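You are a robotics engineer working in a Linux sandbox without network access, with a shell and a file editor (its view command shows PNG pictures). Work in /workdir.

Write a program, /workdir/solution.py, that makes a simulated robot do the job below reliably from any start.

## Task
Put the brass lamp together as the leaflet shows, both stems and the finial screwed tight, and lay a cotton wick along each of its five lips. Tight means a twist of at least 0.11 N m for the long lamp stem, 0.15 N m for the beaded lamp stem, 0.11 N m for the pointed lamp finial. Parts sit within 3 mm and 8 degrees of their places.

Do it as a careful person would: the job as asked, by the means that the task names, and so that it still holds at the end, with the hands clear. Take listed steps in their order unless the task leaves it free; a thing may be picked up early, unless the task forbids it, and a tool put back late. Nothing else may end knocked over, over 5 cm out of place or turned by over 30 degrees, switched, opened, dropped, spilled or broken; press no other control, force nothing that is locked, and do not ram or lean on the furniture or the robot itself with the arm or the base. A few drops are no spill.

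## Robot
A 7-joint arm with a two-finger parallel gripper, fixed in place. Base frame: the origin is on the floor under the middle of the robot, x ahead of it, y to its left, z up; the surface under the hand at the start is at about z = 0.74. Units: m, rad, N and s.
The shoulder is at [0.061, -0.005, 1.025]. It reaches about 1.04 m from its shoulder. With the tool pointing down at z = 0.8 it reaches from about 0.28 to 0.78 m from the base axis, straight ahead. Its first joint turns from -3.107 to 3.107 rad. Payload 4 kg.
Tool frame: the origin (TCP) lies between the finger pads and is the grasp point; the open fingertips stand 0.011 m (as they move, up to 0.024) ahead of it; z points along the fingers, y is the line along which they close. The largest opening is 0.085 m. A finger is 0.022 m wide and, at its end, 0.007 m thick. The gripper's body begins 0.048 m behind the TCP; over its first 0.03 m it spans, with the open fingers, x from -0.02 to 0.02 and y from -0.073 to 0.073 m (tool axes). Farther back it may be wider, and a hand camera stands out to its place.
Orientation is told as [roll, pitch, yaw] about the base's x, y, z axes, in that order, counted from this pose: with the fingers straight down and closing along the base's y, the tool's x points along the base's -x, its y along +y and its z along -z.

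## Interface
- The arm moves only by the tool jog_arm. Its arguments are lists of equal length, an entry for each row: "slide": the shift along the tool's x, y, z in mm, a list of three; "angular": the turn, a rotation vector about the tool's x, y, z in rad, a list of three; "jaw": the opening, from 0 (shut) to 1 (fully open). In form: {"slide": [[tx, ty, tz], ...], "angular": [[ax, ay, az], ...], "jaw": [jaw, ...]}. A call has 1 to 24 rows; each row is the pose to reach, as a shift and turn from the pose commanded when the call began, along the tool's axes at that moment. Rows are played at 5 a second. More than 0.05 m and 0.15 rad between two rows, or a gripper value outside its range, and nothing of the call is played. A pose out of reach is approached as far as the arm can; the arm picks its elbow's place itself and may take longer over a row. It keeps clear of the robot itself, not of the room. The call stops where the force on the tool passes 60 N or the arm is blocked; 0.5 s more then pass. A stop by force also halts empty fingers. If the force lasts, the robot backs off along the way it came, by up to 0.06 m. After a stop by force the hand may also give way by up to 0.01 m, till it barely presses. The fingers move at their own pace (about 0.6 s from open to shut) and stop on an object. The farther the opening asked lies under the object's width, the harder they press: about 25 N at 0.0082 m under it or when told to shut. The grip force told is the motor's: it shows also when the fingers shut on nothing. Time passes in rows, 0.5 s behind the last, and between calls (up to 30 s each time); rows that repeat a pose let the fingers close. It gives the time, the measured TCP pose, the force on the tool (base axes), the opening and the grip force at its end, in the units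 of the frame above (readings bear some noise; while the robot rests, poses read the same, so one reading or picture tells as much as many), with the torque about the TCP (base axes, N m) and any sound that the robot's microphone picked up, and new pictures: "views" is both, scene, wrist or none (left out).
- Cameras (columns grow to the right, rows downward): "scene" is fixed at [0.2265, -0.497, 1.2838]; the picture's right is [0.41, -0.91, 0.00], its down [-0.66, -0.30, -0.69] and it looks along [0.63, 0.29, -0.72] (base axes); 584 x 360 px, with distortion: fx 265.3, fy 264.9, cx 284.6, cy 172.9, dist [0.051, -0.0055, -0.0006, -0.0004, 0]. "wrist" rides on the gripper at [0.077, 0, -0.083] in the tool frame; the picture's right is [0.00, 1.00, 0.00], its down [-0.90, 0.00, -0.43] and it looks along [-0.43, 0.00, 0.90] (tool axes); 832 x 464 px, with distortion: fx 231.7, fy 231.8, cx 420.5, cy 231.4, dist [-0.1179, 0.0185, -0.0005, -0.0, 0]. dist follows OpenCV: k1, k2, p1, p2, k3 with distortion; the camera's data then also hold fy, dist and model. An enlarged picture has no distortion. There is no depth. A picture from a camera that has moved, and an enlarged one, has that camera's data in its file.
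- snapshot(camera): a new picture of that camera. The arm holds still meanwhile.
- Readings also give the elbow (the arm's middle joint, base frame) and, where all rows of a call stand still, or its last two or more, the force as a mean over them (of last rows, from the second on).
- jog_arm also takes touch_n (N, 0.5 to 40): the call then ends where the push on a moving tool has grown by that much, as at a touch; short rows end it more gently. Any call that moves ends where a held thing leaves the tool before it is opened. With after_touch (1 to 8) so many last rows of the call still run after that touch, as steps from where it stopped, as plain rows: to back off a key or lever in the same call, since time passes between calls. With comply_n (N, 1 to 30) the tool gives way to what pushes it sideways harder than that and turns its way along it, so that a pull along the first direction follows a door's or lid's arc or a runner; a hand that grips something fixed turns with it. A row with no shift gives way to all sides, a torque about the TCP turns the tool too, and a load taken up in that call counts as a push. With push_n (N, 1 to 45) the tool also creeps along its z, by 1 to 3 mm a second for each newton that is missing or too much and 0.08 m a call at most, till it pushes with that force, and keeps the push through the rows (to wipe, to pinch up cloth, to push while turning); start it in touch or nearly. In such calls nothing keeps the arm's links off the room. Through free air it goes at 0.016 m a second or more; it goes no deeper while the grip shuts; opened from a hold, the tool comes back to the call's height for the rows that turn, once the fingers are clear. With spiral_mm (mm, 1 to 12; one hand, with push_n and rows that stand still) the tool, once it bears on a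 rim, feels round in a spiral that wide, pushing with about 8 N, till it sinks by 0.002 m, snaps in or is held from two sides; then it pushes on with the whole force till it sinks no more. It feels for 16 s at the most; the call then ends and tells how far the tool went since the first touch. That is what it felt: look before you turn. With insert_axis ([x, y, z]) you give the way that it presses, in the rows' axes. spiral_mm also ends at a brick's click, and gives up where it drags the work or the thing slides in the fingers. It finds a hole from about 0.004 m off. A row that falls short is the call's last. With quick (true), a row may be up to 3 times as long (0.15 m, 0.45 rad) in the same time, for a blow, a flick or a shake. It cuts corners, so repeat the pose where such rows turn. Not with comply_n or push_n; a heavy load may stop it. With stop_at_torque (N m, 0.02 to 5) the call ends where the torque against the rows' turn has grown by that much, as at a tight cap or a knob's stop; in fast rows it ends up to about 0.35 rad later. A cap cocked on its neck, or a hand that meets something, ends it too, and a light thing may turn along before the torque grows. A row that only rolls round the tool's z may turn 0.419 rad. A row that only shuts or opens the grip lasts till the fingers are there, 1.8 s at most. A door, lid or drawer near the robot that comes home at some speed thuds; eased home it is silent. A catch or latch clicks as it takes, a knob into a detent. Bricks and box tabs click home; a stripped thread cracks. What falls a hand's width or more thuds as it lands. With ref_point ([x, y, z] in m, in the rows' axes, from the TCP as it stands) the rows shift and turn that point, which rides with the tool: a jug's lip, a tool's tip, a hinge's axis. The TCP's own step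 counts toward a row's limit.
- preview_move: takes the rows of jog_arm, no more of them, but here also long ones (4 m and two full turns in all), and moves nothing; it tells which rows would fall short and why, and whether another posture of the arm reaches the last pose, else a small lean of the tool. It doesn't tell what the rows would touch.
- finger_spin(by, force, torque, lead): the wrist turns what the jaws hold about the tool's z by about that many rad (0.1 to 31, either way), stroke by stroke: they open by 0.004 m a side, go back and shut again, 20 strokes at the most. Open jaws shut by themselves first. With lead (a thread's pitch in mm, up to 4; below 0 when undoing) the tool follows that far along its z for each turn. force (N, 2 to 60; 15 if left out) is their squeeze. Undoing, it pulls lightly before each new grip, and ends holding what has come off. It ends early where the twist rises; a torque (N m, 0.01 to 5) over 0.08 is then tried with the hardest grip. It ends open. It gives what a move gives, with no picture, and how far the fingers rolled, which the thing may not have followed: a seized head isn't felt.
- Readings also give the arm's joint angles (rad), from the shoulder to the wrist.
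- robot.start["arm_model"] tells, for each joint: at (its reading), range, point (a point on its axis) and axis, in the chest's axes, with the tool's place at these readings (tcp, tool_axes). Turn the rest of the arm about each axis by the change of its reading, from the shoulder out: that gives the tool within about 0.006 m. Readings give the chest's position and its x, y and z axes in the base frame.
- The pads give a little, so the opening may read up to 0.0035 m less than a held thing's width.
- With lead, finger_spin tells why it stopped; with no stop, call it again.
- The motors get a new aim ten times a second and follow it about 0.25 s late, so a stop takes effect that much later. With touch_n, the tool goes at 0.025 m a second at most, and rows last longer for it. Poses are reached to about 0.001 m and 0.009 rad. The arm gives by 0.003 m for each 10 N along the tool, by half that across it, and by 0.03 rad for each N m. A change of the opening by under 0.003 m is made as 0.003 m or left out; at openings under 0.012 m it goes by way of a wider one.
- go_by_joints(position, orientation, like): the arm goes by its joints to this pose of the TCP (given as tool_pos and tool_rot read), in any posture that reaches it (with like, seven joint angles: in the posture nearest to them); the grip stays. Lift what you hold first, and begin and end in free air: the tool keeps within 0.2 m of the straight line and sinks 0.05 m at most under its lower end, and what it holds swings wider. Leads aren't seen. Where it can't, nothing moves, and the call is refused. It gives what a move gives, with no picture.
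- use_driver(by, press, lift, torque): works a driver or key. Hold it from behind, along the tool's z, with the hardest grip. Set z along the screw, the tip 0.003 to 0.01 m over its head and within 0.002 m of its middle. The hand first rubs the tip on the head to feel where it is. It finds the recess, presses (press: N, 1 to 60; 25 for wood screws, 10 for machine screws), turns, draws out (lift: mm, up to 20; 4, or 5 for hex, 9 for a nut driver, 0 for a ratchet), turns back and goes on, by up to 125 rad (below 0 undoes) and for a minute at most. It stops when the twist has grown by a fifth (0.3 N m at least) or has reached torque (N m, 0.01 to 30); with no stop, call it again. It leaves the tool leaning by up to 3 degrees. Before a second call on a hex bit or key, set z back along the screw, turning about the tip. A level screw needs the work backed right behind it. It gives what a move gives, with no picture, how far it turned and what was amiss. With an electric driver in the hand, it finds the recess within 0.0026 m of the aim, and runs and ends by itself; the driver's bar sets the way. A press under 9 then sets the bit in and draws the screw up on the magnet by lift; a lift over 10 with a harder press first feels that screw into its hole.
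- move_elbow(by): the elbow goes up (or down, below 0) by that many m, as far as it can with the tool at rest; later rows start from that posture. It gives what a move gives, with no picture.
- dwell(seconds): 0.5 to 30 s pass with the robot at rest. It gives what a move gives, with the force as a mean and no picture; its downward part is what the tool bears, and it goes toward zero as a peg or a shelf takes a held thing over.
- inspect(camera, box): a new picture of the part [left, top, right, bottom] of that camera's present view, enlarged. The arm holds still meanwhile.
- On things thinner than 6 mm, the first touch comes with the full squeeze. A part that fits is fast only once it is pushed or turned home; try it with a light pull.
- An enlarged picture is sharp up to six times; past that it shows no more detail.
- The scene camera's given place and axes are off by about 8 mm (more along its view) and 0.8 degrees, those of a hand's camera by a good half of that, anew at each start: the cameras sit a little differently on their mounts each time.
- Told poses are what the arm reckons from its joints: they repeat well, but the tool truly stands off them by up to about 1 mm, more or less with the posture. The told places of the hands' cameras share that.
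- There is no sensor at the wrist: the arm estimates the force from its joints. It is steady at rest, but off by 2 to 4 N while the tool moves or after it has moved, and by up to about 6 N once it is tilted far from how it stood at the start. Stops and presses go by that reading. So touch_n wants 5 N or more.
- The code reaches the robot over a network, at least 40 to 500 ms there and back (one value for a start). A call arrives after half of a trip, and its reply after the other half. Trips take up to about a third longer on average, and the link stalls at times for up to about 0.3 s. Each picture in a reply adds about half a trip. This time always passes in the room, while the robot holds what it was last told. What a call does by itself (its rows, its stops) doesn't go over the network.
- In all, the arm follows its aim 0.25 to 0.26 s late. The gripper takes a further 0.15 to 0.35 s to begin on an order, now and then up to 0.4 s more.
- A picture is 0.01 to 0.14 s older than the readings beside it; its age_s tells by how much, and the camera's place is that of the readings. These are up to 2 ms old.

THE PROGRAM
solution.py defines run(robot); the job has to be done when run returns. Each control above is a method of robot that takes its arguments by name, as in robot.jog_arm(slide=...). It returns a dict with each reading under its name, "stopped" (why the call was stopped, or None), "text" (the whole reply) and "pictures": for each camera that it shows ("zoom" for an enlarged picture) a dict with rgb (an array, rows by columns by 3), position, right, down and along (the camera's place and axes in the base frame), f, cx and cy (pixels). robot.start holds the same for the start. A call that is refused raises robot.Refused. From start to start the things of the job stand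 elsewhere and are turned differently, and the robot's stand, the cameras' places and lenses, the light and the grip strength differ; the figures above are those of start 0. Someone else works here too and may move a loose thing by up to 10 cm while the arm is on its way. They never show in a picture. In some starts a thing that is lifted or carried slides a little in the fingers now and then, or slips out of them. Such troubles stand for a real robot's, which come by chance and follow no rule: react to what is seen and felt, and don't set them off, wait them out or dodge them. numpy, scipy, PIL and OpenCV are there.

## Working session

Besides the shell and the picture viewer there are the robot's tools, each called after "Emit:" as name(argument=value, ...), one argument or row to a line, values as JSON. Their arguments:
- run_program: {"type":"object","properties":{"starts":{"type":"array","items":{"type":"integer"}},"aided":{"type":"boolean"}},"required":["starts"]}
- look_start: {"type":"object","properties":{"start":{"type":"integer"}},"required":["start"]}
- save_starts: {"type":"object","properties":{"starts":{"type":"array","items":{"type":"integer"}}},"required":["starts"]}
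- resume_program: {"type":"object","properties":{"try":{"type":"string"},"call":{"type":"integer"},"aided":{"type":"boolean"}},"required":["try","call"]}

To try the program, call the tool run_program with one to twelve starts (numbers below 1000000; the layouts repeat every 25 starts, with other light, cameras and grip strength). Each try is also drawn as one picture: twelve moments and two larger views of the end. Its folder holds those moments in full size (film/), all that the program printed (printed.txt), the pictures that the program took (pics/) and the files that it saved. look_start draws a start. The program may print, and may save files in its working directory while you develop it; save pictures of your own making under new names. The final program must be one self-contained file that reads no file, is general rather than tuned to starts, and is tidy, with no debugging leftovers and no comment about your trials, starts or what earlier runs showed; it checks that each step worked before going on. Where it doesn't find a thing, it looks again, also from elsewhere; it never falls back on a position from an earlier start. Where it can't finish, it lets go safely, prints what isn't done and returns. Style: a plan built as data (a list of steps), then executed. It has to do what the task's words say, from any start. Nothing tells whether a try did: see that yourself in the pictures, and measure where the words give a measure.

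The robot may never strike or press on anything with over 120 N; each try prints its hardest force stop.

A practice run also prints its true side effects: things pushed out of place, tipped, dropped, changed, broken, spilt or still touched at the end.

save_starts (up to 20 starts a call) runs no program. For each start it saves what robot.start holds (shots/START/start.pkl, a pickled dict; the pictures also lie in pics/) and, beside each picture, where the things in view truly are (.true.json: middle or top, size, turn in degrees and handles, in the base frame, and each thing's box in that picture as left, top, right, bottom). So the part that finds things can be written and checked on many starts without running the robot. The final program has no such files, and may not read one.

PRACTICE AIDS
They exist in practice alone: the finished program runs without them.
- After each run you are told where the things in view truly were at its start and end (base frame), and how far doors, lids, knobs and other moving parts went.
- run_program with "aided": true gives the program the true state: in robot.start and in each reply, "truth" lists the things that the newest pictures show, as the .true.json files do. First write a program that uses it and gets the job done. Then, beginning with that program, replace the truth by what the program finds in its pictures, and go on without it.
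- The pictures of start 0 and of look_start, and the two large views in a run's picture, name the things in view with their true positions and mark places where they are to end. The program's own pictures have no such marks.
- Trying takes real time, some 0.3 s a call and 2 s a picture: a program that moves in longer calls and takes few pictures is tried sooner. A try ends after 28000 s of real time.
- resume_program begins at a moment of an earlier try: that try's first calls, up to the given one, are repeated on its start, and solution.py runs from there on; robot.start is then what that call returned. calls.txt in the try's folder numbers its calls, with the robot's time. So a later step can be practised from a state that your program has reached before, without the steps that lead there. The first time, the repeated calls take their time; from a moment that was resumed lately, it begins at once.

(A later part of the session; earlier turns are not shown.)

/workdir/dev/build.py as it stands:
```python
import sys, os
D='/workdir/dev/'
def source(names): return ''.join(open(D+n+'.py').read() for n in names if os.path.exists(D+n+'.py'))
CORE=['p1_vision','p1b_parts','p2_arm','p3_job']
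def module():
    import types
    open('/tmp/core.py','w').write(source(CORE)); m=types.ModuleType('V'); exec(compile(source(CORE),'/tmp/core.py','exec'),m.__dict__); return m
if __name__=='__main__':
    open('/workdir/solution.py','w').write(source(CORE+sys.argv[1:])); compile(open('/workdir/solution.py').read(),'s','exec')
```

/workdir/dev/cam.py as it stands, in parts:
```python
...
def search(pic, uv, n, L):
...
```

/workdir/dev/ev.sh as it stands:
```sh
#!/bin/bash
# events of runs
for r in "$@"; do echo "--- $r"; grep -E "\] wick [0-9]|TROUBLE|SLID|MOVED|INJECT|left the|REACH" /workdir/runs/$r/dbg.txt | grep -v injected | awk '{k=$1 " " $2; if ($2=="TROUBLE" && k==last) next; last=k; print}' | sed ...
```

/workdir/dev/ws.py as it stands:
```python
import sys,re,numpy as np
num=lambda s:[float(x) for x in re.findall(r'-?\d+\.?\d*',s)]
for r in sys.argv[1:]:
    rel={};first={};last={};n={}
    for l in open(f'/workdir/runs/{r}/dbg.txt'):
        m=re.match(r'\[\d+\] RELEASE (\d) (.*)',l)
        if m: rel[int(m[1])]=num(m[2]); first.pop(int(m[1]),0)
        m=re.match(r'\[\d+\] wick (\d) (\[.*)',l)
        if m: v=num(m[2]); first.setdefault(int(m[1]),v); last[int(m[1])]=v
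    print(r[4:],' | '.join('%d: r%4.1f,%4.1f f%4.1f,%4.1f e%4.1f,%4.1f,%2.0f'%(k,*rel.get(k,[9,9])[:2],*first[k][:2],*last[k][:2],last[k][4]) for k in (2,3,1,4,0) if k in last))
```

Emit:
run_program(
  starts=[26,59,60,61,75,76,77,78,79,80],
  aided=true,
)

```text
start 26: the program ran to its end; ended at 1185 s after 430 calls; force stops 0; side effects: none; picture: runs/049_start26/film.png
truly, at the start (base frame, m): lamp foot middle [0.57, -0.108, 0.765], turned -178.0 degrees; lamp ring middle [0.619, 0.198, 0.752], turned 87.0 degrees; round drip dish middle [0.542, -0.276, 0.757], turned -18.0 degrees; star oil bowl middle [0.706, -0.274, 0.761], turned -89.0 degrees; cotton wick middle [0.555, -0.403, 0.76], turned -89.0 degrees; cotton wick middle [0.601, -0.403, 0.76], turned -89.0 degrees; cotton wick middle [0.647, -0.402, 0.76], turned -89.0 degrees; cotton wick middle [0.693, -0.402, 0.76], turned -89.0 degrees; cotton wick middle [0.739, -0.401, 0.76], turned -89.0 degrees; long lamp stem middle [0.734, 0.083, 0.79], turned 87.0 degrees; beaded lamp stem middle [0.739, 0.192, 0.798], turned 87.0 degrees; pointed lamp finial middle [0.614, 0.088, 0.777], turned 87.0 degrees; lamp stem tray middle [0.677, 0.14, 0.746], turned -93.0 degrees
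truly, at the end (base frame, m): lamp foot middle [0.57, -0.108, 0.765], turned -178.0 degrees; lamp ring middle [0.571, -0.109, 0.858], turned 35.0 degrees; round drip dish middle [0.57, -0.109, 0.931], turned 0.0 degrees; star oil bowl middle [0.573, -0.104, 0.953], turned -32.0 degrees; cotton wick middle [0.61, -0.116, 0.952], turned -14.0 degrees; cotton wick middle [0.591, -0.075, 0.952], turned 57.0 degrees; cotton wick middle [0.535, -0.124, 0.952], turned 21.0 degrees; cotton wick middle [0.545, -0.078, 0.952], turned -51.0 degrees; cotton wick middle [0.573, -0.149, 0.952], turned 93.0 degrees; long lamp stem middle [0.57, -0.108, 0.828], turned -162.0 degrees; beaded lamp stem middle [0.57, -0.108, 0.92], turned -78.0 degrees; pointed lamp finial middle [0.57, -0.108, 0.999], turned -142.0 degrees
0 troubles;

start 59: the program ran to its end; ended at 1060 s after 408 calls; force stops 0; side effects: none; picture: runs/049_start59/film.png
truly, at the start (base frame, m): lamp foot middle [0.521, -0.056, 0.765], turned 100.0 degrees; lamp ring middle [0.542, 0.205, 0.752], turned 95.0 degrees; round drip dish middle [0.498, -0.268, 0.757], turned 111.0 degrees; star oil bowl middle [0.66, -0.226, 0.761], turned -90.0 degrees; cotton wick middle [0.509, -0.355, 0.76], turned -90.0 degrees; cotton wick middle [0.555, -0.355, 0.76], turned -90.0 degrees; long lamp stem middle [0.671, 0.106, 0.79], turned 95.0 degrees; beaded lamp stem middle [0.661, 0.215, 0.798], turned 95.0 degrees; pointed lamp finial middle [0.551, 0.095, 0.777], turned 95.0 degrees; wick board middle [0.601, -0.276, 0.749], turned -90.0 degrees
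truly, at the end (base frame, m): lamp foot middle [0.521, -0.056, 0.765], turned 97.0 degrees; lamp ring middle [0.522, -0.055, 0.858], turned 45.0 degrees; round drip dish middle [0.522, -0.056, 0.931], turned 141.0 degrees; star oil bowl middle [0.524, -0.052, 0.953], turned -24.0 degrees; cotton wick middle [0.561, -0.059, 0.952], turned -8.0 degrees; cotton wick middle [0.537, -0.019, 0.952], turned 65.0 degrees; cotton wick middle [0.488, -0.075, 0.952], turned 30.0 degrees; cotton wick middle [0.492, -0.03, 0.952], turned 137.0 degrees; cotton wick middle [0.529, -0.095, 0.952], turned 101.0 degrees; long lamp stem middle [0.521, -0.056, 0.828], turned 152.0 degrees; beaded lamp stem middle [0.521, -0.056, 0.92], turned 32.0 degrees; pointed lamp finial middle [0.521, -0.056, 0.999], turned -136.0 degrees
0 troubles;

start 60: the program ran to its end; ended at 1129 s after 406 calls; force stops 0; side effects: none; picture: runs/049_start60/film.png
truly, at the start (base frame, m): lamp foot middle [0.584, -0.045, 0.765], turned -90.0 degrees; lamp ring middle [0.536, 0.224, 0.752], turned 86.0 degrees; round drip dish middle [0.544, -0.261, 0.757], turned -84.0 degrees; star oil bowl middle [0.661, -0.225, 0.761], turned -88.0 degrees; cotton wick middle [0.514, -0.359, 0.76], turned -88.0 degrees; long lamp stem middle [0.648, 0.106, 0.79], turned 86.0 degrees; beaded lamp stem middle [0.656, 0.216, 0.798], turned 86.0 degrees; pointed lamp finial middle [0.528, 0.114, 0.777], turned 86.0 degrees; wick board middle [0.603, -0.277, 0.749], turned -88.0 degrees
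truly, at the end (base frame, m): lamp foot middle [0.584, -0.045, 0.765], turned -90.0 degrees; lamp ring middle [0.585, -0.045, 0.858], turned 47.0 degrees; round drip dish middle [0.584, -0.045, 0.931], turned -54.0 degrees; star oil bowl middle [0.586, -0.041, 0.953], turned -23.0 degrees; cotton wick middle [0.592, -0.084, 0.952], turned -77.0 degrees; cotton wick middle [0.598, -0.009, 0.952], turned 69.0 degrees; cotton wick middle [0.552, -0.066, 0.952], turned 32.0 degrees; cotton wick middle [0.554, -0.02, 0.952], turned 140.0 degrees; cotton wick middle [0.624, -0.047, 0.952], turned -3.0 degrees; long lamp stem middle [0.584, -0.045, 0.828], turned 73.0 degrees; beaded lamp stem middle [0.584, -0.045, 0.92], turned 15.0 degrees; pointed lamp finial middle [0.584, -0.045, 0.999], turned -137.0 degrees
0 troubles;

start 61: the program ran to its end; ended at 1160 s after 402 calls; force stops 0; side effects: none; picture: runs/049_start61/film.png
truly, at the start (base frame, m): lamp foot middle [0.653, 0.016, 0.765], turned -91.0 degrees; lamp ring middle [0.613, 0.294, 0.752], turned 80.0 degrees; round drip dish middle [0.572, -0.182, 0.757], turned 14.0 degrees; star oil bowl middle [0.715, -0.175, 0.761], turned -90.0 degrees; cotton wick middle [0.563, -0.303, 0.76], turned -90.0 degrees; cotton wick middle [0.655, -0.303, 0.76], turned -90.0 degrees; long lamp stem middle [0.713, 0.166, 0.79], turned 80.0 degrees; beaded lamp stem middle [0.731, 0.274, 0.798], turned 80.0 degrees; pointed lamp finial middle [0.595, 0.186, 0.777], turned 80.0 degrees
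truly, at the end (base frame, m): lamp foot middle [0.653, 0.016, 0.765], turned -94.0 degrees; lamp ring middle [0.654, 0.016, 0.858], turned 40.0 degrees; round drip dish middle [0.653, 0.016, 0.931], turned 32.0 degrees; star oil bowl middle [0.655, 0.021, 0.953], turned -17.0 degrees; cotton wick middle [0.694, 0.017, 0.952], turned -1.0 degrees; cotton wick middle [0.667, 0.054, 0.952], turned 72.0 degrees; cotton wick middle [0.622, -0.007, 0.952], turned 36.0 degrees; cotton wick middle [0.622, 0.04, 0.952], turned -35.0 degrees; cotton wick middle [0.667, -0.022, 0.952], turned 109.0 degrees; long lamp stem middle [0.653, 0.016, 0.828], turned 128.0 degrees; beaded lamp stem middle [0.653, 0.016, 0.92], turned 21.0 degrees; pointed lamp finial middle [0.653, 0.016, 0.999], turned -147.0 degrees
0 troubles;

start 75: the program ran to its end; ended at 1066 s after 407 calls; force stops 0; side effects: none; picture: runs/049_start75/film.png
truly, at the start (base frame, m): lamp foot middle [0.576, -0.059, 0.765], turned -86.0 degrees; lamp ring middle [0.524, 0.207, 0.752], turned 96.0 degrees; round drip dish middle [0.472, -0.22, 0.756], turned 71.0 degrees; star oil bowl middle [0.665, -0.225, 0.761], turned -90.0 degrees; cotton wick middle [0.513, -0.353, 0.76], turned -90.0 degrees; cotton wick middle [0.559, -0.353, 0.76], turned -90.0 degrees; cotton wick middle [0.605, -0.353, 0.76], turned -90.0 degrees; cotton wick middle [0.651, -0.353, 0.76], turned -90.0 degrees; cotton wick middle [0.697, -0.353, 0.76], turned -90.0 degrees; long lamp stem middle [0.655, 0.11, 0.79], turned 96.0 degrees; beaded lamp stem middle [0.644, 0.22, 0.798], turned 96.0 degrees; pointed lamp finial middle [0.536, 0.097, 0.777], turned 96.0 degrees; wick board middle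 [0.605, -0.275, 0.749], turned -90.0 degrees
truly, at the end (base frame, m): lamp foot middle [0.576, -0.059, 0.765], turned -86.0 degrees; lamp ring middle [0.576, -0.06, 0.858], turned 46.0 degrees; round drip dish middle [0.577, -0.059, 0.931], turned 88.0 degrees; star oil bowl middle [0.579, -0.055, 0.953], turned -24.0 degrees; cotton wick middle [0.616, -0.064, 0.952], turned 174.0 degrees; cotton wick middle [0.592, -0.023, 0.952], turned 66.0 degrees; cotton wick middle [0.541, -0.077, 0.952], turned 29.0 degrees; cotton wick middle [0.547, -0.032, 0.952], turned 137.0 degrees; cotton wick middle [0.586, -0.099, 0.952], turned -77.0 degrees; long lamp stem middle [0.576, -0.059, 0.828], turned 87.0 degrees; beaded lamp stem middle [0.576, -0.059, 0.92], turned 57.0 degrees; pointed lamp finial middle [0.576, -0.059, 0.999], turned -130.0 degrees
1 troubles; lay a wick along lip 4: the wick 1 has moved

start 76: the program ran to its end; ended at 1103 s after 453 calls; force stops 0; side effects: none; picture: runs/049_start76/film.png
truly, at the start (base frame, m): lamp foot middle [0.57, -0.108, 0.765], turned -178.0 degrees; lamp ring middle [0.619, 0.198, 0.752], turned 87.0 degrees; round drip dish middle [0.542, -0.276, 0.757], turned -18.0 degrees; star oil bowl middle [0.706, -0.274, 0.761], turned -89.0 degrees; cotton wick middle [0.555, -0.403, 0.76], turned -89.0 degrees; cotton wick middle [0.601, -0.403, 0.76], turned -89.0 degrees; cotton wick middle [0.647, -0.403, 0.76], turned -89.0 degrees; cotton wick middle [0.693, -0.402, 0.76], turned -89.0 degrees; cotton wick middle [0.739, -0.402, 0.76], turned -89.0 degrees; long lamp stem middle [0.734, 0.082, 0.79], turned 87.0 degrees; beaded lamp stem middle [0.739, 0.192, 0.798], turned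 87.0 degrees; pointed lamp finial middle [0.614, 0.088, 0.777], turned 87.0 degrees; wick board middle [0.647, -0.325, 0.749], turned -89.0 degrees
truly, at the end (base frame, m): lamp foot middle [0.57, -0.108, 0.765], turned -178.0 degrees; lamp ring middle [0.569, -0.108, 0.858], turned 36.0 degrees; round drip dish middle [0.569, -0.108, 0.931], turned 12.0 degrees; star oil bowl middle [0.572, -0.104, 0.953], turned -31.0 degrees; cotton wick middle [0.543, -0.078, 0.952], turned 133.0 degrees; cotton wick middle [0.609, -0.115, 0.952], turned -14.0 degrees; cotton wick middle [0.59, -0.073, 0.952], turned -122.0 degrees; cotton wick middle [0.533, -0.123, 0.952], turned 23.0 degrees; cotton wick middle [0.574, -0.147, 0.952], turned 95.0 degrees; long lamp stem middle [0.57, -0.108, 0.828], turned -62.0 degrees; beaded lamp stem middle [0.57, -0.108, 0.92], turned -72.0 degrees; pointed lamp finial middle [0.57, -0.108, 0.999], turned -140.0 degrees
0 troubles;

start 77: the program ran to its end; ended at 1246 s after 456 calls; force stops 0; side effects: none; picture: runs/049_start77/film.png
truly, at the start (base frame, m): lamp foot middle [0.642, 0.051, 0.765], turned -88.0 degrees; lamp ring middle [0.614, 0.328, 0.752], turned 87.0 degrees; round drip dish middle [0.558, -0.135, 0.757], turned -64.0 degrees; star oil bowl middle [0.715, -0.125, 0.761], turned -90.0 degrees; cotton wick middle [0.563, -0.253, 0.76], turned -90.0 degrees; cotton wick middle [0.609, -0.253, 0.76], turned -90.0 degrees; cotton wick middle [0.655, -0.253, 0.76], turned -90.0 degrees; cotton wick middle [0.747, -0.253, 0.76], turned -90.0 degrees; long lamp stem middle [0.728, 0.212, 0.79], turned 87.0 degrees; beaded lamp stem middle [0.734, 0.322, 0.798], turned 87.0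 degrees; pointed lamp finial middle [0.608, 0.218, 0.777], turned 87.0 degrees; lamp stem tray middle [0.671, 0.27, 0.746], turned -93.0 degrees
truly, at the end (base frame, m): lamp foot middle [0.642, 0.051, 0.765], turned -88.0 degrees; lamp ring middle [0.643, 0.05, 0.858], turned 58.0 degrees; round drip dish middle [0.641, 0.05, 0.931], turned -33.0 degrees; star oil bowl middle [0.643, 0.055, 0.953], turned -12.0 degrees; cotton wick middle [0.613, 0.024, 0.952], turned -138.0 degrees; cotton wick middle [0.66, 0.015, 0.952], turned -66.0 degrees; cotton wick middle [0.648, 0.09, 0.953], turned 79.0 degrees; cotton wick middle [0.607, 0.07, 0.952], turned 151.0 degrees; cotton wick middle [0.681, 0.054, 0.952], turned 6.0 degrees; long lamp stem middle [0.642, 0.051, 0.828], turned -162.0 degrees; beaded lamp stem middle [0.642, 0.051, 0.92], turned 38.0 degrees; pointed lamp finial middle [0.642, 0.051, 0.999], turned 120.0 degrees
1 troubles; screw the finial on: the finial has slid in the fingers

start 78: the program ran to its end; ended at 1071 s after 392 calls; force stops 0; side effects: none; picture: runs/049_start78/film.png
truly, at the start (base frame, m): lamp foot middle [0.601, -0.012, 0.765], turned -91.0 degrees; lamp ring middle [0.514, 0.254, 0.752], turned 100.0 degrees; round drip dish middle [0.492, -0.194, 0.757], turned 6.0 degrees; star oil bowl middle [0.665, -0.175, 0.761], turned -90.0 degrees; cotton wick middle [0.513, -0.303, 0.76], turned -90.0 degrees; cotton wick middle [0.559, -0.303, 0.76], turned -90.0 degrees; cotton wick middle [0.605, -0.303, 0.76], turned -90.0 degrees; cotton wick middle [0.651, -0.303, 0.76], turned -90.0 degrees; long lamp stem middle [0.651, 0.166, 0.79], turned 100.0 degrees; beaded lamp stem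 middle [0.632, 0.275, 0.798], turned 100.0 degrees; pointed lamp finial middle [0.533, 0.146, 0.777], turned 100.0 degrees; folded red t-shirt middle [0.412, -0.719, 0.771], turned -89.0 degrees; folded teal t-shirt middle [0.415, -0.714, 0.75], turned -91.0 degrees; wick board middle [0.605, -0.225, 0.749], turned -90.0 degrees
truly, at the end (base frame, m): lamp foot middle [0.601, -0.012, 0.765], turned -91.0 degrees; lamp ring middle [0.601, -0.012, 0.858], turned 42.0 degrees; round drip dish middle [0.601, -0.013, 0.931], turned 17.0 degrees; star oil bowl middle [0.604, -0.008, 0.953], turned -24.0 degrees; cotton wick middle [0.61, -0.051, 0.952], turned -80.0 degrees; cotton wick middle [0.617, 0.024, 0.952], turned 65.0 degrees; cotton wick middle [0.568, -0.033, 0.952], turned 32.0 degrees; cotton wick middle [0.571, 0.013, 0.952], turned 138.0 degrees; cotton wick middle [0.641, -0.018, 0.952], turned -6.0 degrees; long lamp stem middle [0.601, -0.012, 0.828], turned 92.0 degrees; beaded lamp stem middle [0.601, -0.012, 0.92], turned 58.0 degrees; pointed lamp finial middle [0.601, -0.012, 0.999], turned -139.0 degrees
0 troubles;

start 79: the program ran to its end; ended at 1048 s after 392 calls; force stops 0; side effects: none; picture: runs/049_start79/film.png
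truly, at the start (base frame, m): lamp foot middle [0.586, 0.154, 0.765], turned -96.0 degrees; lamp ring middle [0.562, 0.437, 0.752], turned 85.0 degrees; round drip dish middle [0.568, -0.047, 0.757], turned 118.0 degrees; star oil bowl middle [0.697, -0.003, 0.761], turned 177.0 degrees; cotton wick middle [0.513, -0.153, 0.76], turned -90.0 degrees; cotton wick middle [0.559, -0.153, 0.76], turned -90.0 degrees; cotton wick middle [0.605, -0.153, 0.76], turned -90.0 degrees; cotton wick middle [0.651, -0.153, 0.76], turned -90.0 degrees; long lamp stem middle [0.672, 0.317, 0.79], turned 85.0 degrees; beaded lamp stem middle [0.682, 0.427, 0.798], turned 85.0 degrees; pointed lamp finial middle [0.553, 0.327, 0.777], turned 85.0 degrees; lamp stem tray middle [0.617, 0.377, 0.746], turned -95.0 degrees
truly, at the end (base frame, m): lamp foot middle [0.586, 0.154, 0.765], turned -96.0 degrees; lamp ring middle [0.586, 0.154, 0.858], turned 63.0 degrees; round drip dish middle [0.586, 0.154, 0.931], turned 145.0 degrees; star oil bowl middle [0.584, 0.151, 0.953], turned 140.0 degrees; cotton wick middle [0.625, 0.165, 0.952], turned 15.0 degrees; cotton wick middle [0.607, 0.12, 0.952], turned 123.0 degrees; cotton wick middle [0.588, 0.195, 0.952], turned 85.0 degrees; cotton wick middle [0.56, 0.124, 0.952], turned 51.0 degrees; cotton wick middle [0.549, 0.167, 0.952], turned 158.0 degrees; long lamp stem middle [0.586, 0.154, 0.828], turned 76.0 degrees; beaded lamp stem middle [0.586, 0.154, 0.92], turned 45.0 degrees; pointed lamp finial middle [0.586, 0.154, 0.999], turned -148.0 degrees
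0 troubles;

start 80: the program ran to its end; ended at 1144 s after 447 calls; force stops 0; side effects: none; picture: runs/049_start80/film.png
truly, at the start (base frame, m): lamp foot middle [0.632, 0.056, 0.765], turned -83.0 degrees; lamp ring middle [0.606, 0.342, 0.752], turned 87.0 degrees; round drip dish middle [0.58, -0.125, 0.757], turned 90.0 degrees; star oil bowl middle [0.715, -0.125, 0.761], turned -90.0 degrees; cotton wick middle [0.563, -0.253, 0.76], turned -90.0 degrees; cotton wick middle [0.609, -0.253, 0.76], turned -90.0 degrees; cotton wick middle [0.655, -0.253, 0.76], turned -90.0 degrees; cotton wick middle [0.701, -0.253, 0.76], turned -90.0 degrees; cotton wick middle [0.747, -0.253, 0.76], turned -90.0 degrees; long lamp stem middle [0.719, 0.225, 0.79], turned 87.0 degrees; beaded lamp stem middle [0.725, 0.335, 0.798], turned 87.0 degrees; pointed lamp finial middle [0.599, 0.232, 0.777], turned 87.0 degrees; lamp stem tray middle [0.662, 0.284, 0.746], turned -93.0 degrees; blue napkin middle [0.642, 0.519, 0.754], its own corners [[0.664, 0.55, 0.741], [0.717, 0.498, 0.742], [0.69, 0.467, 0.749], [0.55, 0.602, 0.741]], 33% lying open
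truly, at the end (base frame, m): lamp foot middle [0.632, 0.056, 0.765], turned -83.0 degrees; lamp ring middle [0.633, 0.056, 0.858], turned 54.0 degrees; round drip dish middle [0.632, 0.056, 0.931], turned 106.0 degrees; star oil bowl middle [0.632, 0.061, 0.953], turned 1.0 degrees; cotton wick middle [0.657, 0.025, 0.952], turned -53.0 degrees; cotton wick middle [0.632, 0.095, 0.952], turned -88.0 degrees; cotton wick middle [0.611, 0.023, 0.952], turned -125.0 degrees; cotton wick middle [0.594, 0.067, 0.952], turned 164.0 degrees; cotton wick middle [0.67, 0.068, 0.952], turned -161.0 degrees; long lamp stem middle [0.632, 0.056, 0.828], turned 147.0 degrees; beaded lamp stem middle [0.632, 0.056, 0.92], turned 55.0 degrees; pointed lamp finial middle [0.632, 0.056, 0.999], turned -142.0 degrees
1 troubles; lay a wick along lip 4: stopped in row 5: the held thing left the tool; the commanded pose
```

```bash
cd /workdir; dev/ev.sh 049_start{26,59,60,61,75,76,77,78,79,80} | grep -v "] wick [0-9]"; python3 dev/ws.py 049_start{26,59,60,61,75,76,77,78,79,80}; grep -h "=====" runs/049_start26/dbg.txt | head -3; grep -c STOP runs/049_*/dbg.txt
```

```text
--- 049_start26
--- 049_start59
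[271] SLID cotton wick [3.3 0.3 20.3] tilt 11 by [2.1 1.0 -0.4] z 1077 dt 7.2
--- 049_start60
[256] SLID cotton wick [3.1 -0.3 21.5] tilt 15 by [-1.2 -1.6 0.8] z 1079 dt 7.5
[326] SLID cotton wick [0.4 -0.0 21.9 ] tilt 17 by [-2.1 -0.5 -0.6] z 990 dt 18.0
--- 049_start61
--- 049_start75
[339] TROUBLE measure the wick 1 has moved
--- 049_start76
[150] SLID round drip dish [0.9 -0.0 21.1] tilt 0 by [1.9 -0.4 0.1] z 977 dt 12.5
[247] SLID cotton wick [3.2 -0.3 21.4] tilt 16 by [1.2 -1.0 1.2] z 1068 dt 7.1
--- 049_start77
[203] TROUBLE check_hold the finial has slid in the fingers
[205] TROUBLE check_hold the finial has slid in the fingers
[224] SLID pointed lamp finial [-0.7 0.1 8.6 ] tilt 0 by [-0.4 -0.4 3.2 ] z 1035 dt 2.5
--- 049_start78
--- 049_start79
[278] SLID cotton wick [1.7 0.6 20.8] tilt 8 by [-2.2 0.7 0.0] z 1068 dt 6.9
--- 049_start80
[84] SLID lamp ring [0.1 0.3 16.6 ] tilt 1 by [-0.3 -0.0 3.2 ] z 905 dt 7.0
[354] SLID cotton wick [40.6 6.5 202.6] tilt 63 by [38.1 6.1 181.2] z 966 dt 2.3
[354] jog_arm STOP  5: the held thing left the tool
[354] TROUBLE lay a wick along lip 4  5: the held thing left the tool
[447] END ['lay a wick along lip 4:  5: the held thing left the tool
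start26 2: r 3.0,-0.2 f 1.1,-0.3 e 1.1,-0.2,-0 | 3: r 2.5,-0.1 f-0.1, 1.0 e-0.4, 1.2,-0 | 1: r 2.9,-0.3 f 0.8, 0.5 e 0.8, 0.4,-0 | 4: r 3.3,-0.2 f 0.6,-0.6 e 0.7,-0.5,-0 | 0: r 3.0, 0.1 f 0.3, 1.9 e 0.3, 1.9, 0
start59 2: r 2.9, 0.1 f 1.1, 0.4 e 0.6, 0.3,-1 | 3: r 3.4, 0.1 f-0.2,-1.9 e-0.5,-0.2,-0 | 1: r 3.1, 0.3 f 1.3, 0.9 e 1.3, 0.9,-2 | 4: r 2.6,-0.0 f 0.8,-0.5 e 0.9,-0.6,-1 | 0: r 2.8, 0.2 f 0.8, 0.8 e 0.9, 1.0,-2
start60 2: r 2.6,-0.4 f 2.2, 0.1 e 0.4, 0.2, 0 | 3: r 2.5,-0.2 f-0.4, 1.1 e-0.1, 1.2,-0 | 1: r 2.7, 0.6 f-0.0, 1.4 e-0.0, 1.4, 1 | 4: r 2.8, 0.1 f 0.3,-1.3 e 0.2,-1.2,-0 | 0: r 2.6, 0.0 f 0.9, 1.0 e 0.9, 1.0, 2
start61 2: r 3.2, 0.3 f 0.5,-0.3 e-0.1,-1.7,-0 | 3: r 2.6, 0.5 f 0.4, 0.2 e-0.2, 0.4,-1 | 1: r 2.9, 0.1 f 0.7,-1.4 e 0.4,-1.1,-0 | 4: r 3.4,-0.2 f 1.2,-0.1 e 1.1,-0.1, 1 | 0: r 3.5, 0.2 f 1.5, 0.1 e 1.4,-0.1,-1
start75 2: r 2.3,-0.2 f 1.3,-0.5 e 1.3,-1.6,-2 | 3: r 3.2,-0.8 f 0.5,-1.8 e 0.8,-1.9,-1 | 1: r 3.0, 0.4 f-0.0, 0.6 e 0.1, 0.7,-0 | 4: r 3.1,-0.2 f 1.3, 0.5 e 1.9, 0.1, 2 | 0: r 3.5,-0.4 f 0.3,-0.4 e 0.4,-0.4,-0
start76 2: r 2.9, 0.2 f 0.5, 0.4 e 0.6, 0.5, 2 | 3: r 3.4,-0.3 f 0.9,-0.3 e 0.6,-0.2,-0 | 1: r 3.0,-0.3 f 1.5, 0.7 e 1.5, 0.8,-1 | 4: r 2.8, 0.2 f 0.7, 0.8 e 0.6, 0.8,-0 | 0: r 3.0, 0.2 f-0.0, 1.8 e-0.1, 1.8,-1
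start77 2: r 2.8,-0.2 f 1.3, 1.1 e 1.4, 1.0, 0 | 3: r 3.0,-0.1 f 2.3, 0.0 e 1.0, 0.1, 0 | 1: r 3.1,-0.2 f 0.5, 2.0 e 0.5, 2.0,-0 | 4: r 2.6,-0.2 f 0.3, 1.9 e 0.3, 1.8,-0 | 0: r 2.8, 0.1 f 0.3,-1.1 e 0.6,-1.1,-0
start78 2: r 3.1, 0.0 f 1.4, 1.7 e 1.1, 1.5, 0 | 3: r 2.7,-0.0 f-0.1, 1.3 e-0.4, 1.5, 3 | 1: r 2.8, 0.6 f 0.4,-0.2 e 0.4, 0.7,-2 | 4: r 2.9, 0.3 f 1.1,-0.1 e 0.7, 1.0,-1 | 0: r 2.8,-0.1 f 1.1,-1.3 e 1.0,-1.3, 1
start79 2: r 2.8,-0.1 f 0.7, 1.0 e 0.9, 1.5, 0 | 3: r 3.2, 0.3 f 0.9,-1.0 e 0.9,-0.9, 1 | 1: r 3.4,-0.0 f 1.5, 0.8 e 1.6, 0.8,-2 | 4: r 3.0, 0.3 f 0.2,-2.2 e 0.1,-2.2,-0 | 0: r 3.6,-0.2 f 1.0, 0.2 e 0.9, 0.2, 0
start80 2: r 3.2,-0.3 f 1.4, 0.6 e 1.4, 0.7, 1 | 3: r 2.5, 0.4 f 0.4, 1.1 e 0.4, 1.1, 0 | 1: r 2.6,-0.1 f-0.1,-0.4 e-0.1,-0.4, 0 | 4: r 3.0, 0.2 f 0.8, 0.8 e 0.9, 0.8, 0 | 0: r 2.4,-0.6 f 2.1,-1.4 e 1.2,-1.3, 1
[0] ===== 0 find the parts t 0.0 cpu 0 q [ 2.18 -0.58  1.41  1.65  0.57  1.59  2.35]
[11] ===== 1 calibrate the camera t 13.7 cpu 3 q [ 0.01  0.51  0.03  1.04 -0.02  1.59  0.  ]
[32] ===== 2 screw the long stem onto the foot t 61.0 cpu 4 q [ 0.01  0.67  0.54  1.43 -0.36  1.14 -1.33]
runs/049_start26/dbg.txt:13
runs/049_start59/dbg.txt:13
runs/049_start60/dbg.txt:13
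runs/049_start61/dbg.txt:13
runs/049_start75/dbg.txt:13
runs/049_start76/dbg.txt:12
runs/049_start77/dbg.txt:14
runs/049_start78/dbg.txt:12
runs/049_start79/dbg.txt:13
runs/049_start80/dbg.txt:15
```

View /workdir/runs/049_start26/film.png

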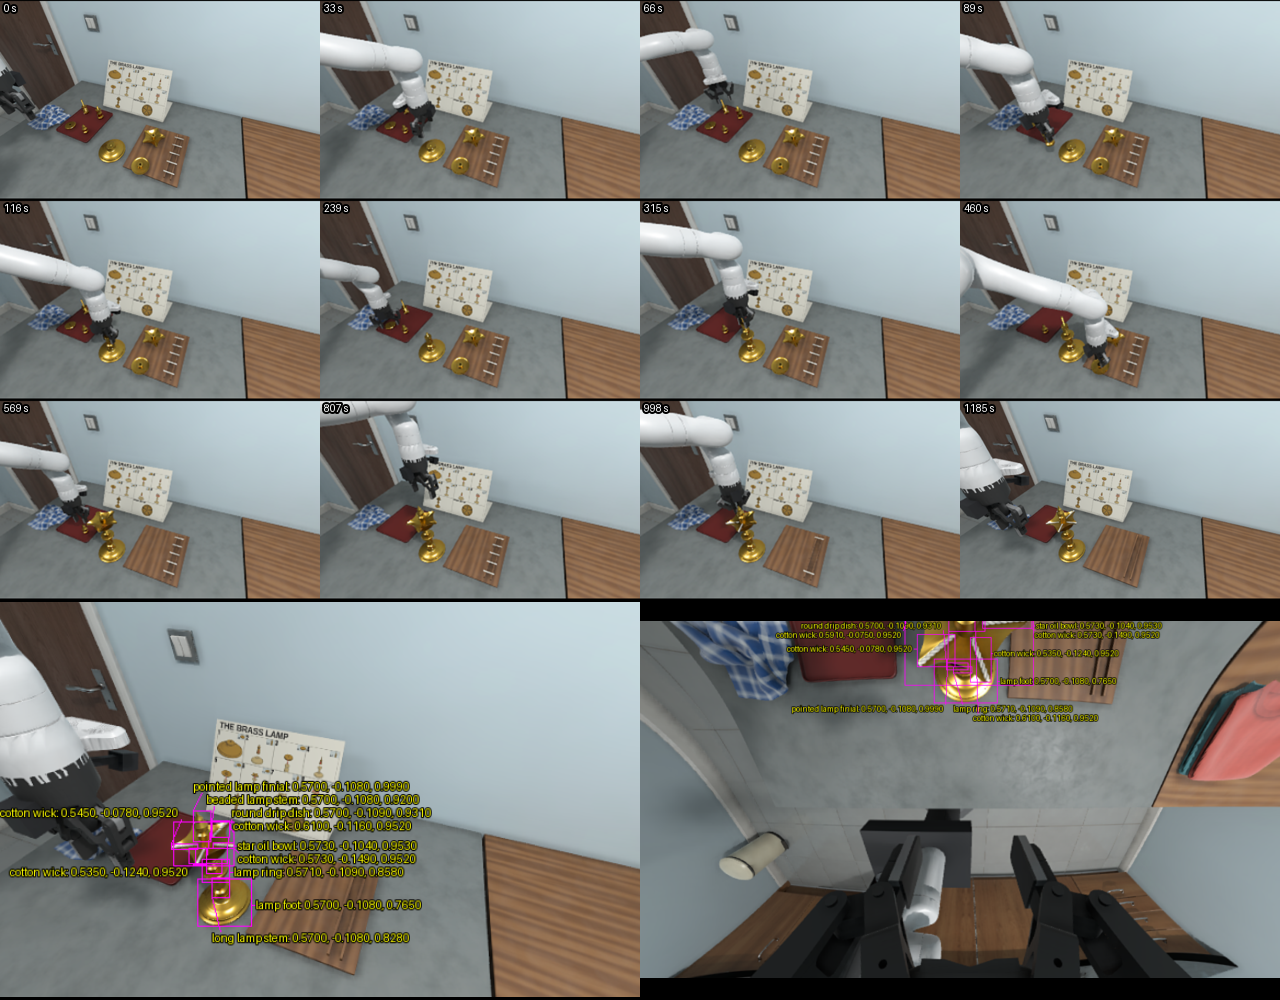

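```bash
cd /workdir; python3 dev/build.py; python3 -m pyflakes solution.py 2>&1 | head; awk 'length>120 {print FILENAME": "FNR": "length}' dev/p1_vision.py dev/p1b_parts.py dev/p2_arm.py dev/p3_job.py | wc -l; awk 'length>125 {print FILENAME": "FNR": "length}' dev/p1_vision.py dev/p1b_parts.py dev/p2_arm.py dev/p3_job.py
python3 - <<'E'
import ast,re
s=open('/workdir/solution.py').read(); t=ast.parse(s)
for n in ast.walk(t):
    names=[]
    if isinstance(n,(ast.FunctionDef,ast.ClassDef)): names=[n.name]
    for nm in names:
        if len(re.findall(r'\b'+nm+r'\b',s))<2: print('unused',nm)
for n in t.body:
    if isinstance(n,ast.Assign):
        for x in ast.walk(n.targets[0]):
            if isinstance(x,ast.Name) and len(re.findall(r'\b'+x.id+r'\b',s))<2: print('unused const',x.id)
for a in set(re.findall(r'self\.(\w+)',s)):
    if len(re.findall(r'\.'+a+r'\b',s))<2 and not re.search(r'def '+a,s): print('attr',a)
for n in ast.walk(t):
    if isinstance(n,ast.FunctionDef):
        body=ast.get_source_segment(s,n)
        for a in n.args.args:
            if a.arg!='self' and len(re.findall(r'\b'+a.arg+r'\b',body))<2: print('unused arg',n.name,a.arg)
print([n.name for n in ast.walk(t) if isinstance(n,ast.FunctionDef) and not ast.get_docstring(n) and n.end_lineno-n.lineno>6])
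E
grep -n "#" solution.py
```

```text
python3.13: No module named pyflakes
38
dev/p1_vision.py: 262: 145
dev/p3_job.py: 143: 129
dev/p3_job.py: 154: 126
dev/p3_job.py: 190: 130
dev/p3_job.py: 267: 129
dev/p3_job.py: 269: 135
dev/p3_job.py: 276: 126
dev/p3_job.py: 293: 135
dev/p3_job.py: 356: 126
dev/p3_job.py: 527: 128
dev/p3_job.py: 536: 133
dev/p3_job.py: 557: 135
dev/p3_job.py: 570: 129
unused run
unused __matmul__
attr force
['run', '__init__', 'contour', '__init__', 'project', 'variants', '__init__', '__init__', 'take_wick', 'cost']
18:# ---------------------------------------------------------------- geometry
94:# ---------------------------------------------------------------- shapes
243:# ---------------------------------------------------------------- pictures
343:# ---------------------------------------------------------------- fitting shapes to pictures
560:# ---------------------------------------------------------------- the lamp
580:# ---------------------------------------------------------------- the arm
768:# ---------------------------------------------------------------- the job
770:# Heights: of the part's seat over the table, of the thread it runs down, and, over its own underside, of the
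771:# place where the pads press it and of the lowest place that the fingertips may reach.
845:    # ---- getting about
886:    # ---- finding things
1000:    # ---- taking, holding and letting go
1113:    # ---- building
1212:    # ---- wicks
```

```bash
cd /workdir; cp dev/p1_vision.py dev/p1_vision_v5.py; cp dev/p2_arm.py dev/p2_arm_v5.py; cp solution.py /tmp/before.py; awk 'length>120 {print FILENAME":"FNR":"$0}' dev/p1_vision.py dev/p1b_parts.py dev/p2_arm.py dev/p3_job.py; grep -n "\.force" dev/*.py | grep -v _v[0-9] | grep -v resume | cut -c1-160
```

```text
dev/p1_vision.py:196:        return self.hub.hides(points, eye) | (covered & (share > 0) & (share < 1) & ((points[:, 2] < 1 * MM) | (rise < 0)))
dev/p1_vision.py:262:        self.grain = 1.0 + np.median(np.linalg.norm(self.channels[::4, 1::4] - self.channels[::4, ::4][:, :len(self.channels[0, 1::4])], axis=2))
dev/p1_vision.py:277:        xy = cv2.undistortPointsIter(np.asarray(pixels, float).reshape(-1, 1, 2), K, self.dist, None, None, (3, 30, 1e-6))
dev/p1_vision.py:316:                like = np.minimum(((pale - ground) / (pale + 25) - 0.08) / 0.12, (0.33 - np.abs(r - b) / (r + 10)) / 0.12)
dev/p1_vision.py:328:            total = total + np.atleast_3d(cv2.remap(channels, q, None, cv2.INTER_LINEAR, borderMode=cv2.BORDER_REPLICATE))
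dev/p1_vision.py:367:        step = np.linalg.solve(slopes.T @ (slopes * w[:, None]) + np.diag(prior), slopes.T @ (w * misses) - prior * offset)
dev/p1_vision.py:475:        mask = cv2.morphologyEx(cv2.morphologyEx(mask, cv2.MORPH_CLOSE, np.ones((3, 3))), cv2.MORPH_OPEN, np.ones((3, 3)))
dev/p1_vision.py:481:        sized = 15 * MM < width and length < 0.4 if colour == 'brass' else width < 14 * MM and 30 * MM < length < 60 * MM
dev/p1_vision.py:519:            turns = [slope * unit(np.cross(pose.axis, UP)) for slope in (0.15, -0.15, 0.35, -0.35)] + [0.1 * UP, -0.1 * UP]
dev/p2_arm.py:63:        return (np.arctan2(np.cross(hinge, level) @ forearm, level @ hinge), np.arccos(np.clip(forearm @ hand.axis, -1, 1)),
dev/p2_arm.py:71:        """A cost that grows where the arm overreaches, is folded up, or has its wrist straight or twisted to a limit."""
dev/p3_job.py:24:STATIONS = [(0.58, 0.0, 0.0), (0.56, -0.25, 0.0), (0.56, 0.25, 0.0), (0.40, 0.0, 0.0), (0.55, -0.1, 1.4), (0.55, 0.1, -1.4),
dev/p3_job.py:83:        clouds = [pose.apply(np.vstack(self.shapes[name].patches)) for name, pose in self.places.items() if name not in but]
dev/p3_job.py:87:        """A cost for hand poses: it grows near things, the table, the leaflet, the arm's limits and grips already tried."""
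dev/p3_job.py:94:            room = np.min(np.minimum.reduce([things.query(spheres)[0], self.back + LEAFLET_LEAN * height - spheres[:, 0],
dev/p3_job.py:96:            alike = np.array([hand.R[:, 1] @ old.R[:, 1] for old in self.tried if np.linalg.norm(hand.p - old.p) < 0.03])
dev/p3_job.py:143:            yield from (points for points in blobs(wide, colour, bowl[2]) if np.linalg.norm(points.mean(0) - bowl) < BOWL.radius)
dev/p3_job.py:154:        ranked = sorted(((score, name, pose) for name in missing for score, pose in guesses(view, self.shapes[name], points)),
dev/p3_job.py:190:        high, cost, points = hand().shifted(rise + 30 * MM * UP), self.judge(opening), box_round(shape, self.places[name], 4 * MM)
dev/p3_job.py:191:        asides = [arm.drawn_in(high.shifted(flat(high.R @ [back, side, 0]) * MM)) for side in (50, -50) for back in (0, -30)]
dev/p3_job.py:221:            self.travel(arm.drawn_in(hand_pose(position, arm.bearing(position) + np.pi + wrist, [lean.real, -lean.imag, 0])))
dev/p3_job.py:267:            return -55 * MM * hand(*choice).axis if lying else self.places[name].axis * (part.shape.height - part.tips + 16 * MM)
dev/p3_job.py:269:        choice = min(choices, key=lambda c: cost(hand(*c)) + arm.strain(hand(*c).shifted(rise(*c))) + 2 * np.arccos(-hand(*c).axis[2]))
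dev/p3_job.py:276:        """Sets a fallen part on its base, on the table before the lamp; if need be it is first laid there to suit the arm."""
dev/p3_job.py:293:            self.pick(name, [(yaw, side * np.pi / 2 + lean) for yaw, side in ((0, -1), (np.pi, 1)) for lean in np.arange(-4, 5) * 0.1])
dev/p3_job.py:310:        fits = (fit([view], shape, nudged(pose, np.r_[3 * MM * (aside * across - drop * UP), 0.08 * swing * swivel], pinch),
dev/p3_job.py:345:        arm.move(arm.drawn_in(arm.hand.shifted(UP * np.clip(self.table + 0.35 - arm.hand.p[2], 0, 60 * MM))), pace=0.012)
dev/p3_job.py:356:        found = best_of((fit([view], lamp, pose @ upright([0, 0, 0], swing), spread, 2 * MM, [*screens, *self.screens()], top)
dev/p3_job.py:360:        self.places['lamp'] = upright(flat(found.pose.apply(top)) + self.table * UP, found.pose.yaw if lamp.period else 0)
dev/p3_job.py:454:        """The hand that pinches the wick, its camera on the side of that end; a fingertip corner dips between the rails."""
dev/p3_job.py:527:        found = best_of((fit([view], WICK, pose.shifted(slide * pose.axis), [4 * MM, 0.5 * MM, 0.3 * MM, 0, 0.02, 0.02], 3 * MM,
dev/p3_job.py:536:        aside = min((side * 50 * MM * np.cross(UP, outward) for side in (1, -1)), key=lambda shift: arm.stretch(hand.shifted(shift)))
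dev/p3_job.py:557:        starts = (overlap(view, WICK, nudged(pose, np.r_[0, 0, 0, swing * UP], WICK.middle), 10 * MM)[1] for swing in (0, 0.12, -0.12))
dev/p3_job.py:558:        found = best_of(fit([view], WICK, start, [4 * MM, 4 * MM, 0.5 * MM, 0, 0.02, 0.1], axes=lip.R) for start in starts)
dev/p3_job.py:562:        """Moves the fingertips from start to goal, given in a level frame at the lip's middle, just over the lip's tip."""
dev/p3_job.py:564:        start, goal = (hand_pose(upright(lip.p, lip.yaw).apply([x, y, LIP_TIP[2] + finger_reach(opening)]), lip.yaw + np.pi)
dev/p3_job.py:570:        arm.go(arm.hand.shifted(0.3 * (start.p - goal.p)), arm.hand.shifted(0.5 * (start.p - goal.p) + 20 * MM * UP), pace=0.005)
dev/p3_job.py:573:        """Pushes the wick's outer end inward or to the lip's middle, whichever helps more; tells whether either does."""
dev/dragtest.py:6:        _log('DRAG', '%.1f' % ((target - off) * 1000)); job.draw_along(number, target - off); _log('   force', job.arm.force)
dev/p2_arm.py:43:        self.width, self.force = reply['width'], np.array(reply.get('mean force', reply['wrist_force']))
dev/repick.py:8:    t = arm.feel(-17 * MM * UP, 7, pace=1.5 * MM); _log('   REPICK touched', t, 'corner over axis %.1f' % ((arm.hand.p - hand.p)[2] * 1000), arm
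dev/t1.py:7:        print(tag, 't %.1f' % a.reply['t'], (a.hand.p - goal.p) * 1000, turn_vector(a.hand.R @ goal.R.T) * 1000, a.force, file=f)
dev/t2.py:11:    def F(): a.note(robot.dwell(seconds=0.5)); return a.force
```

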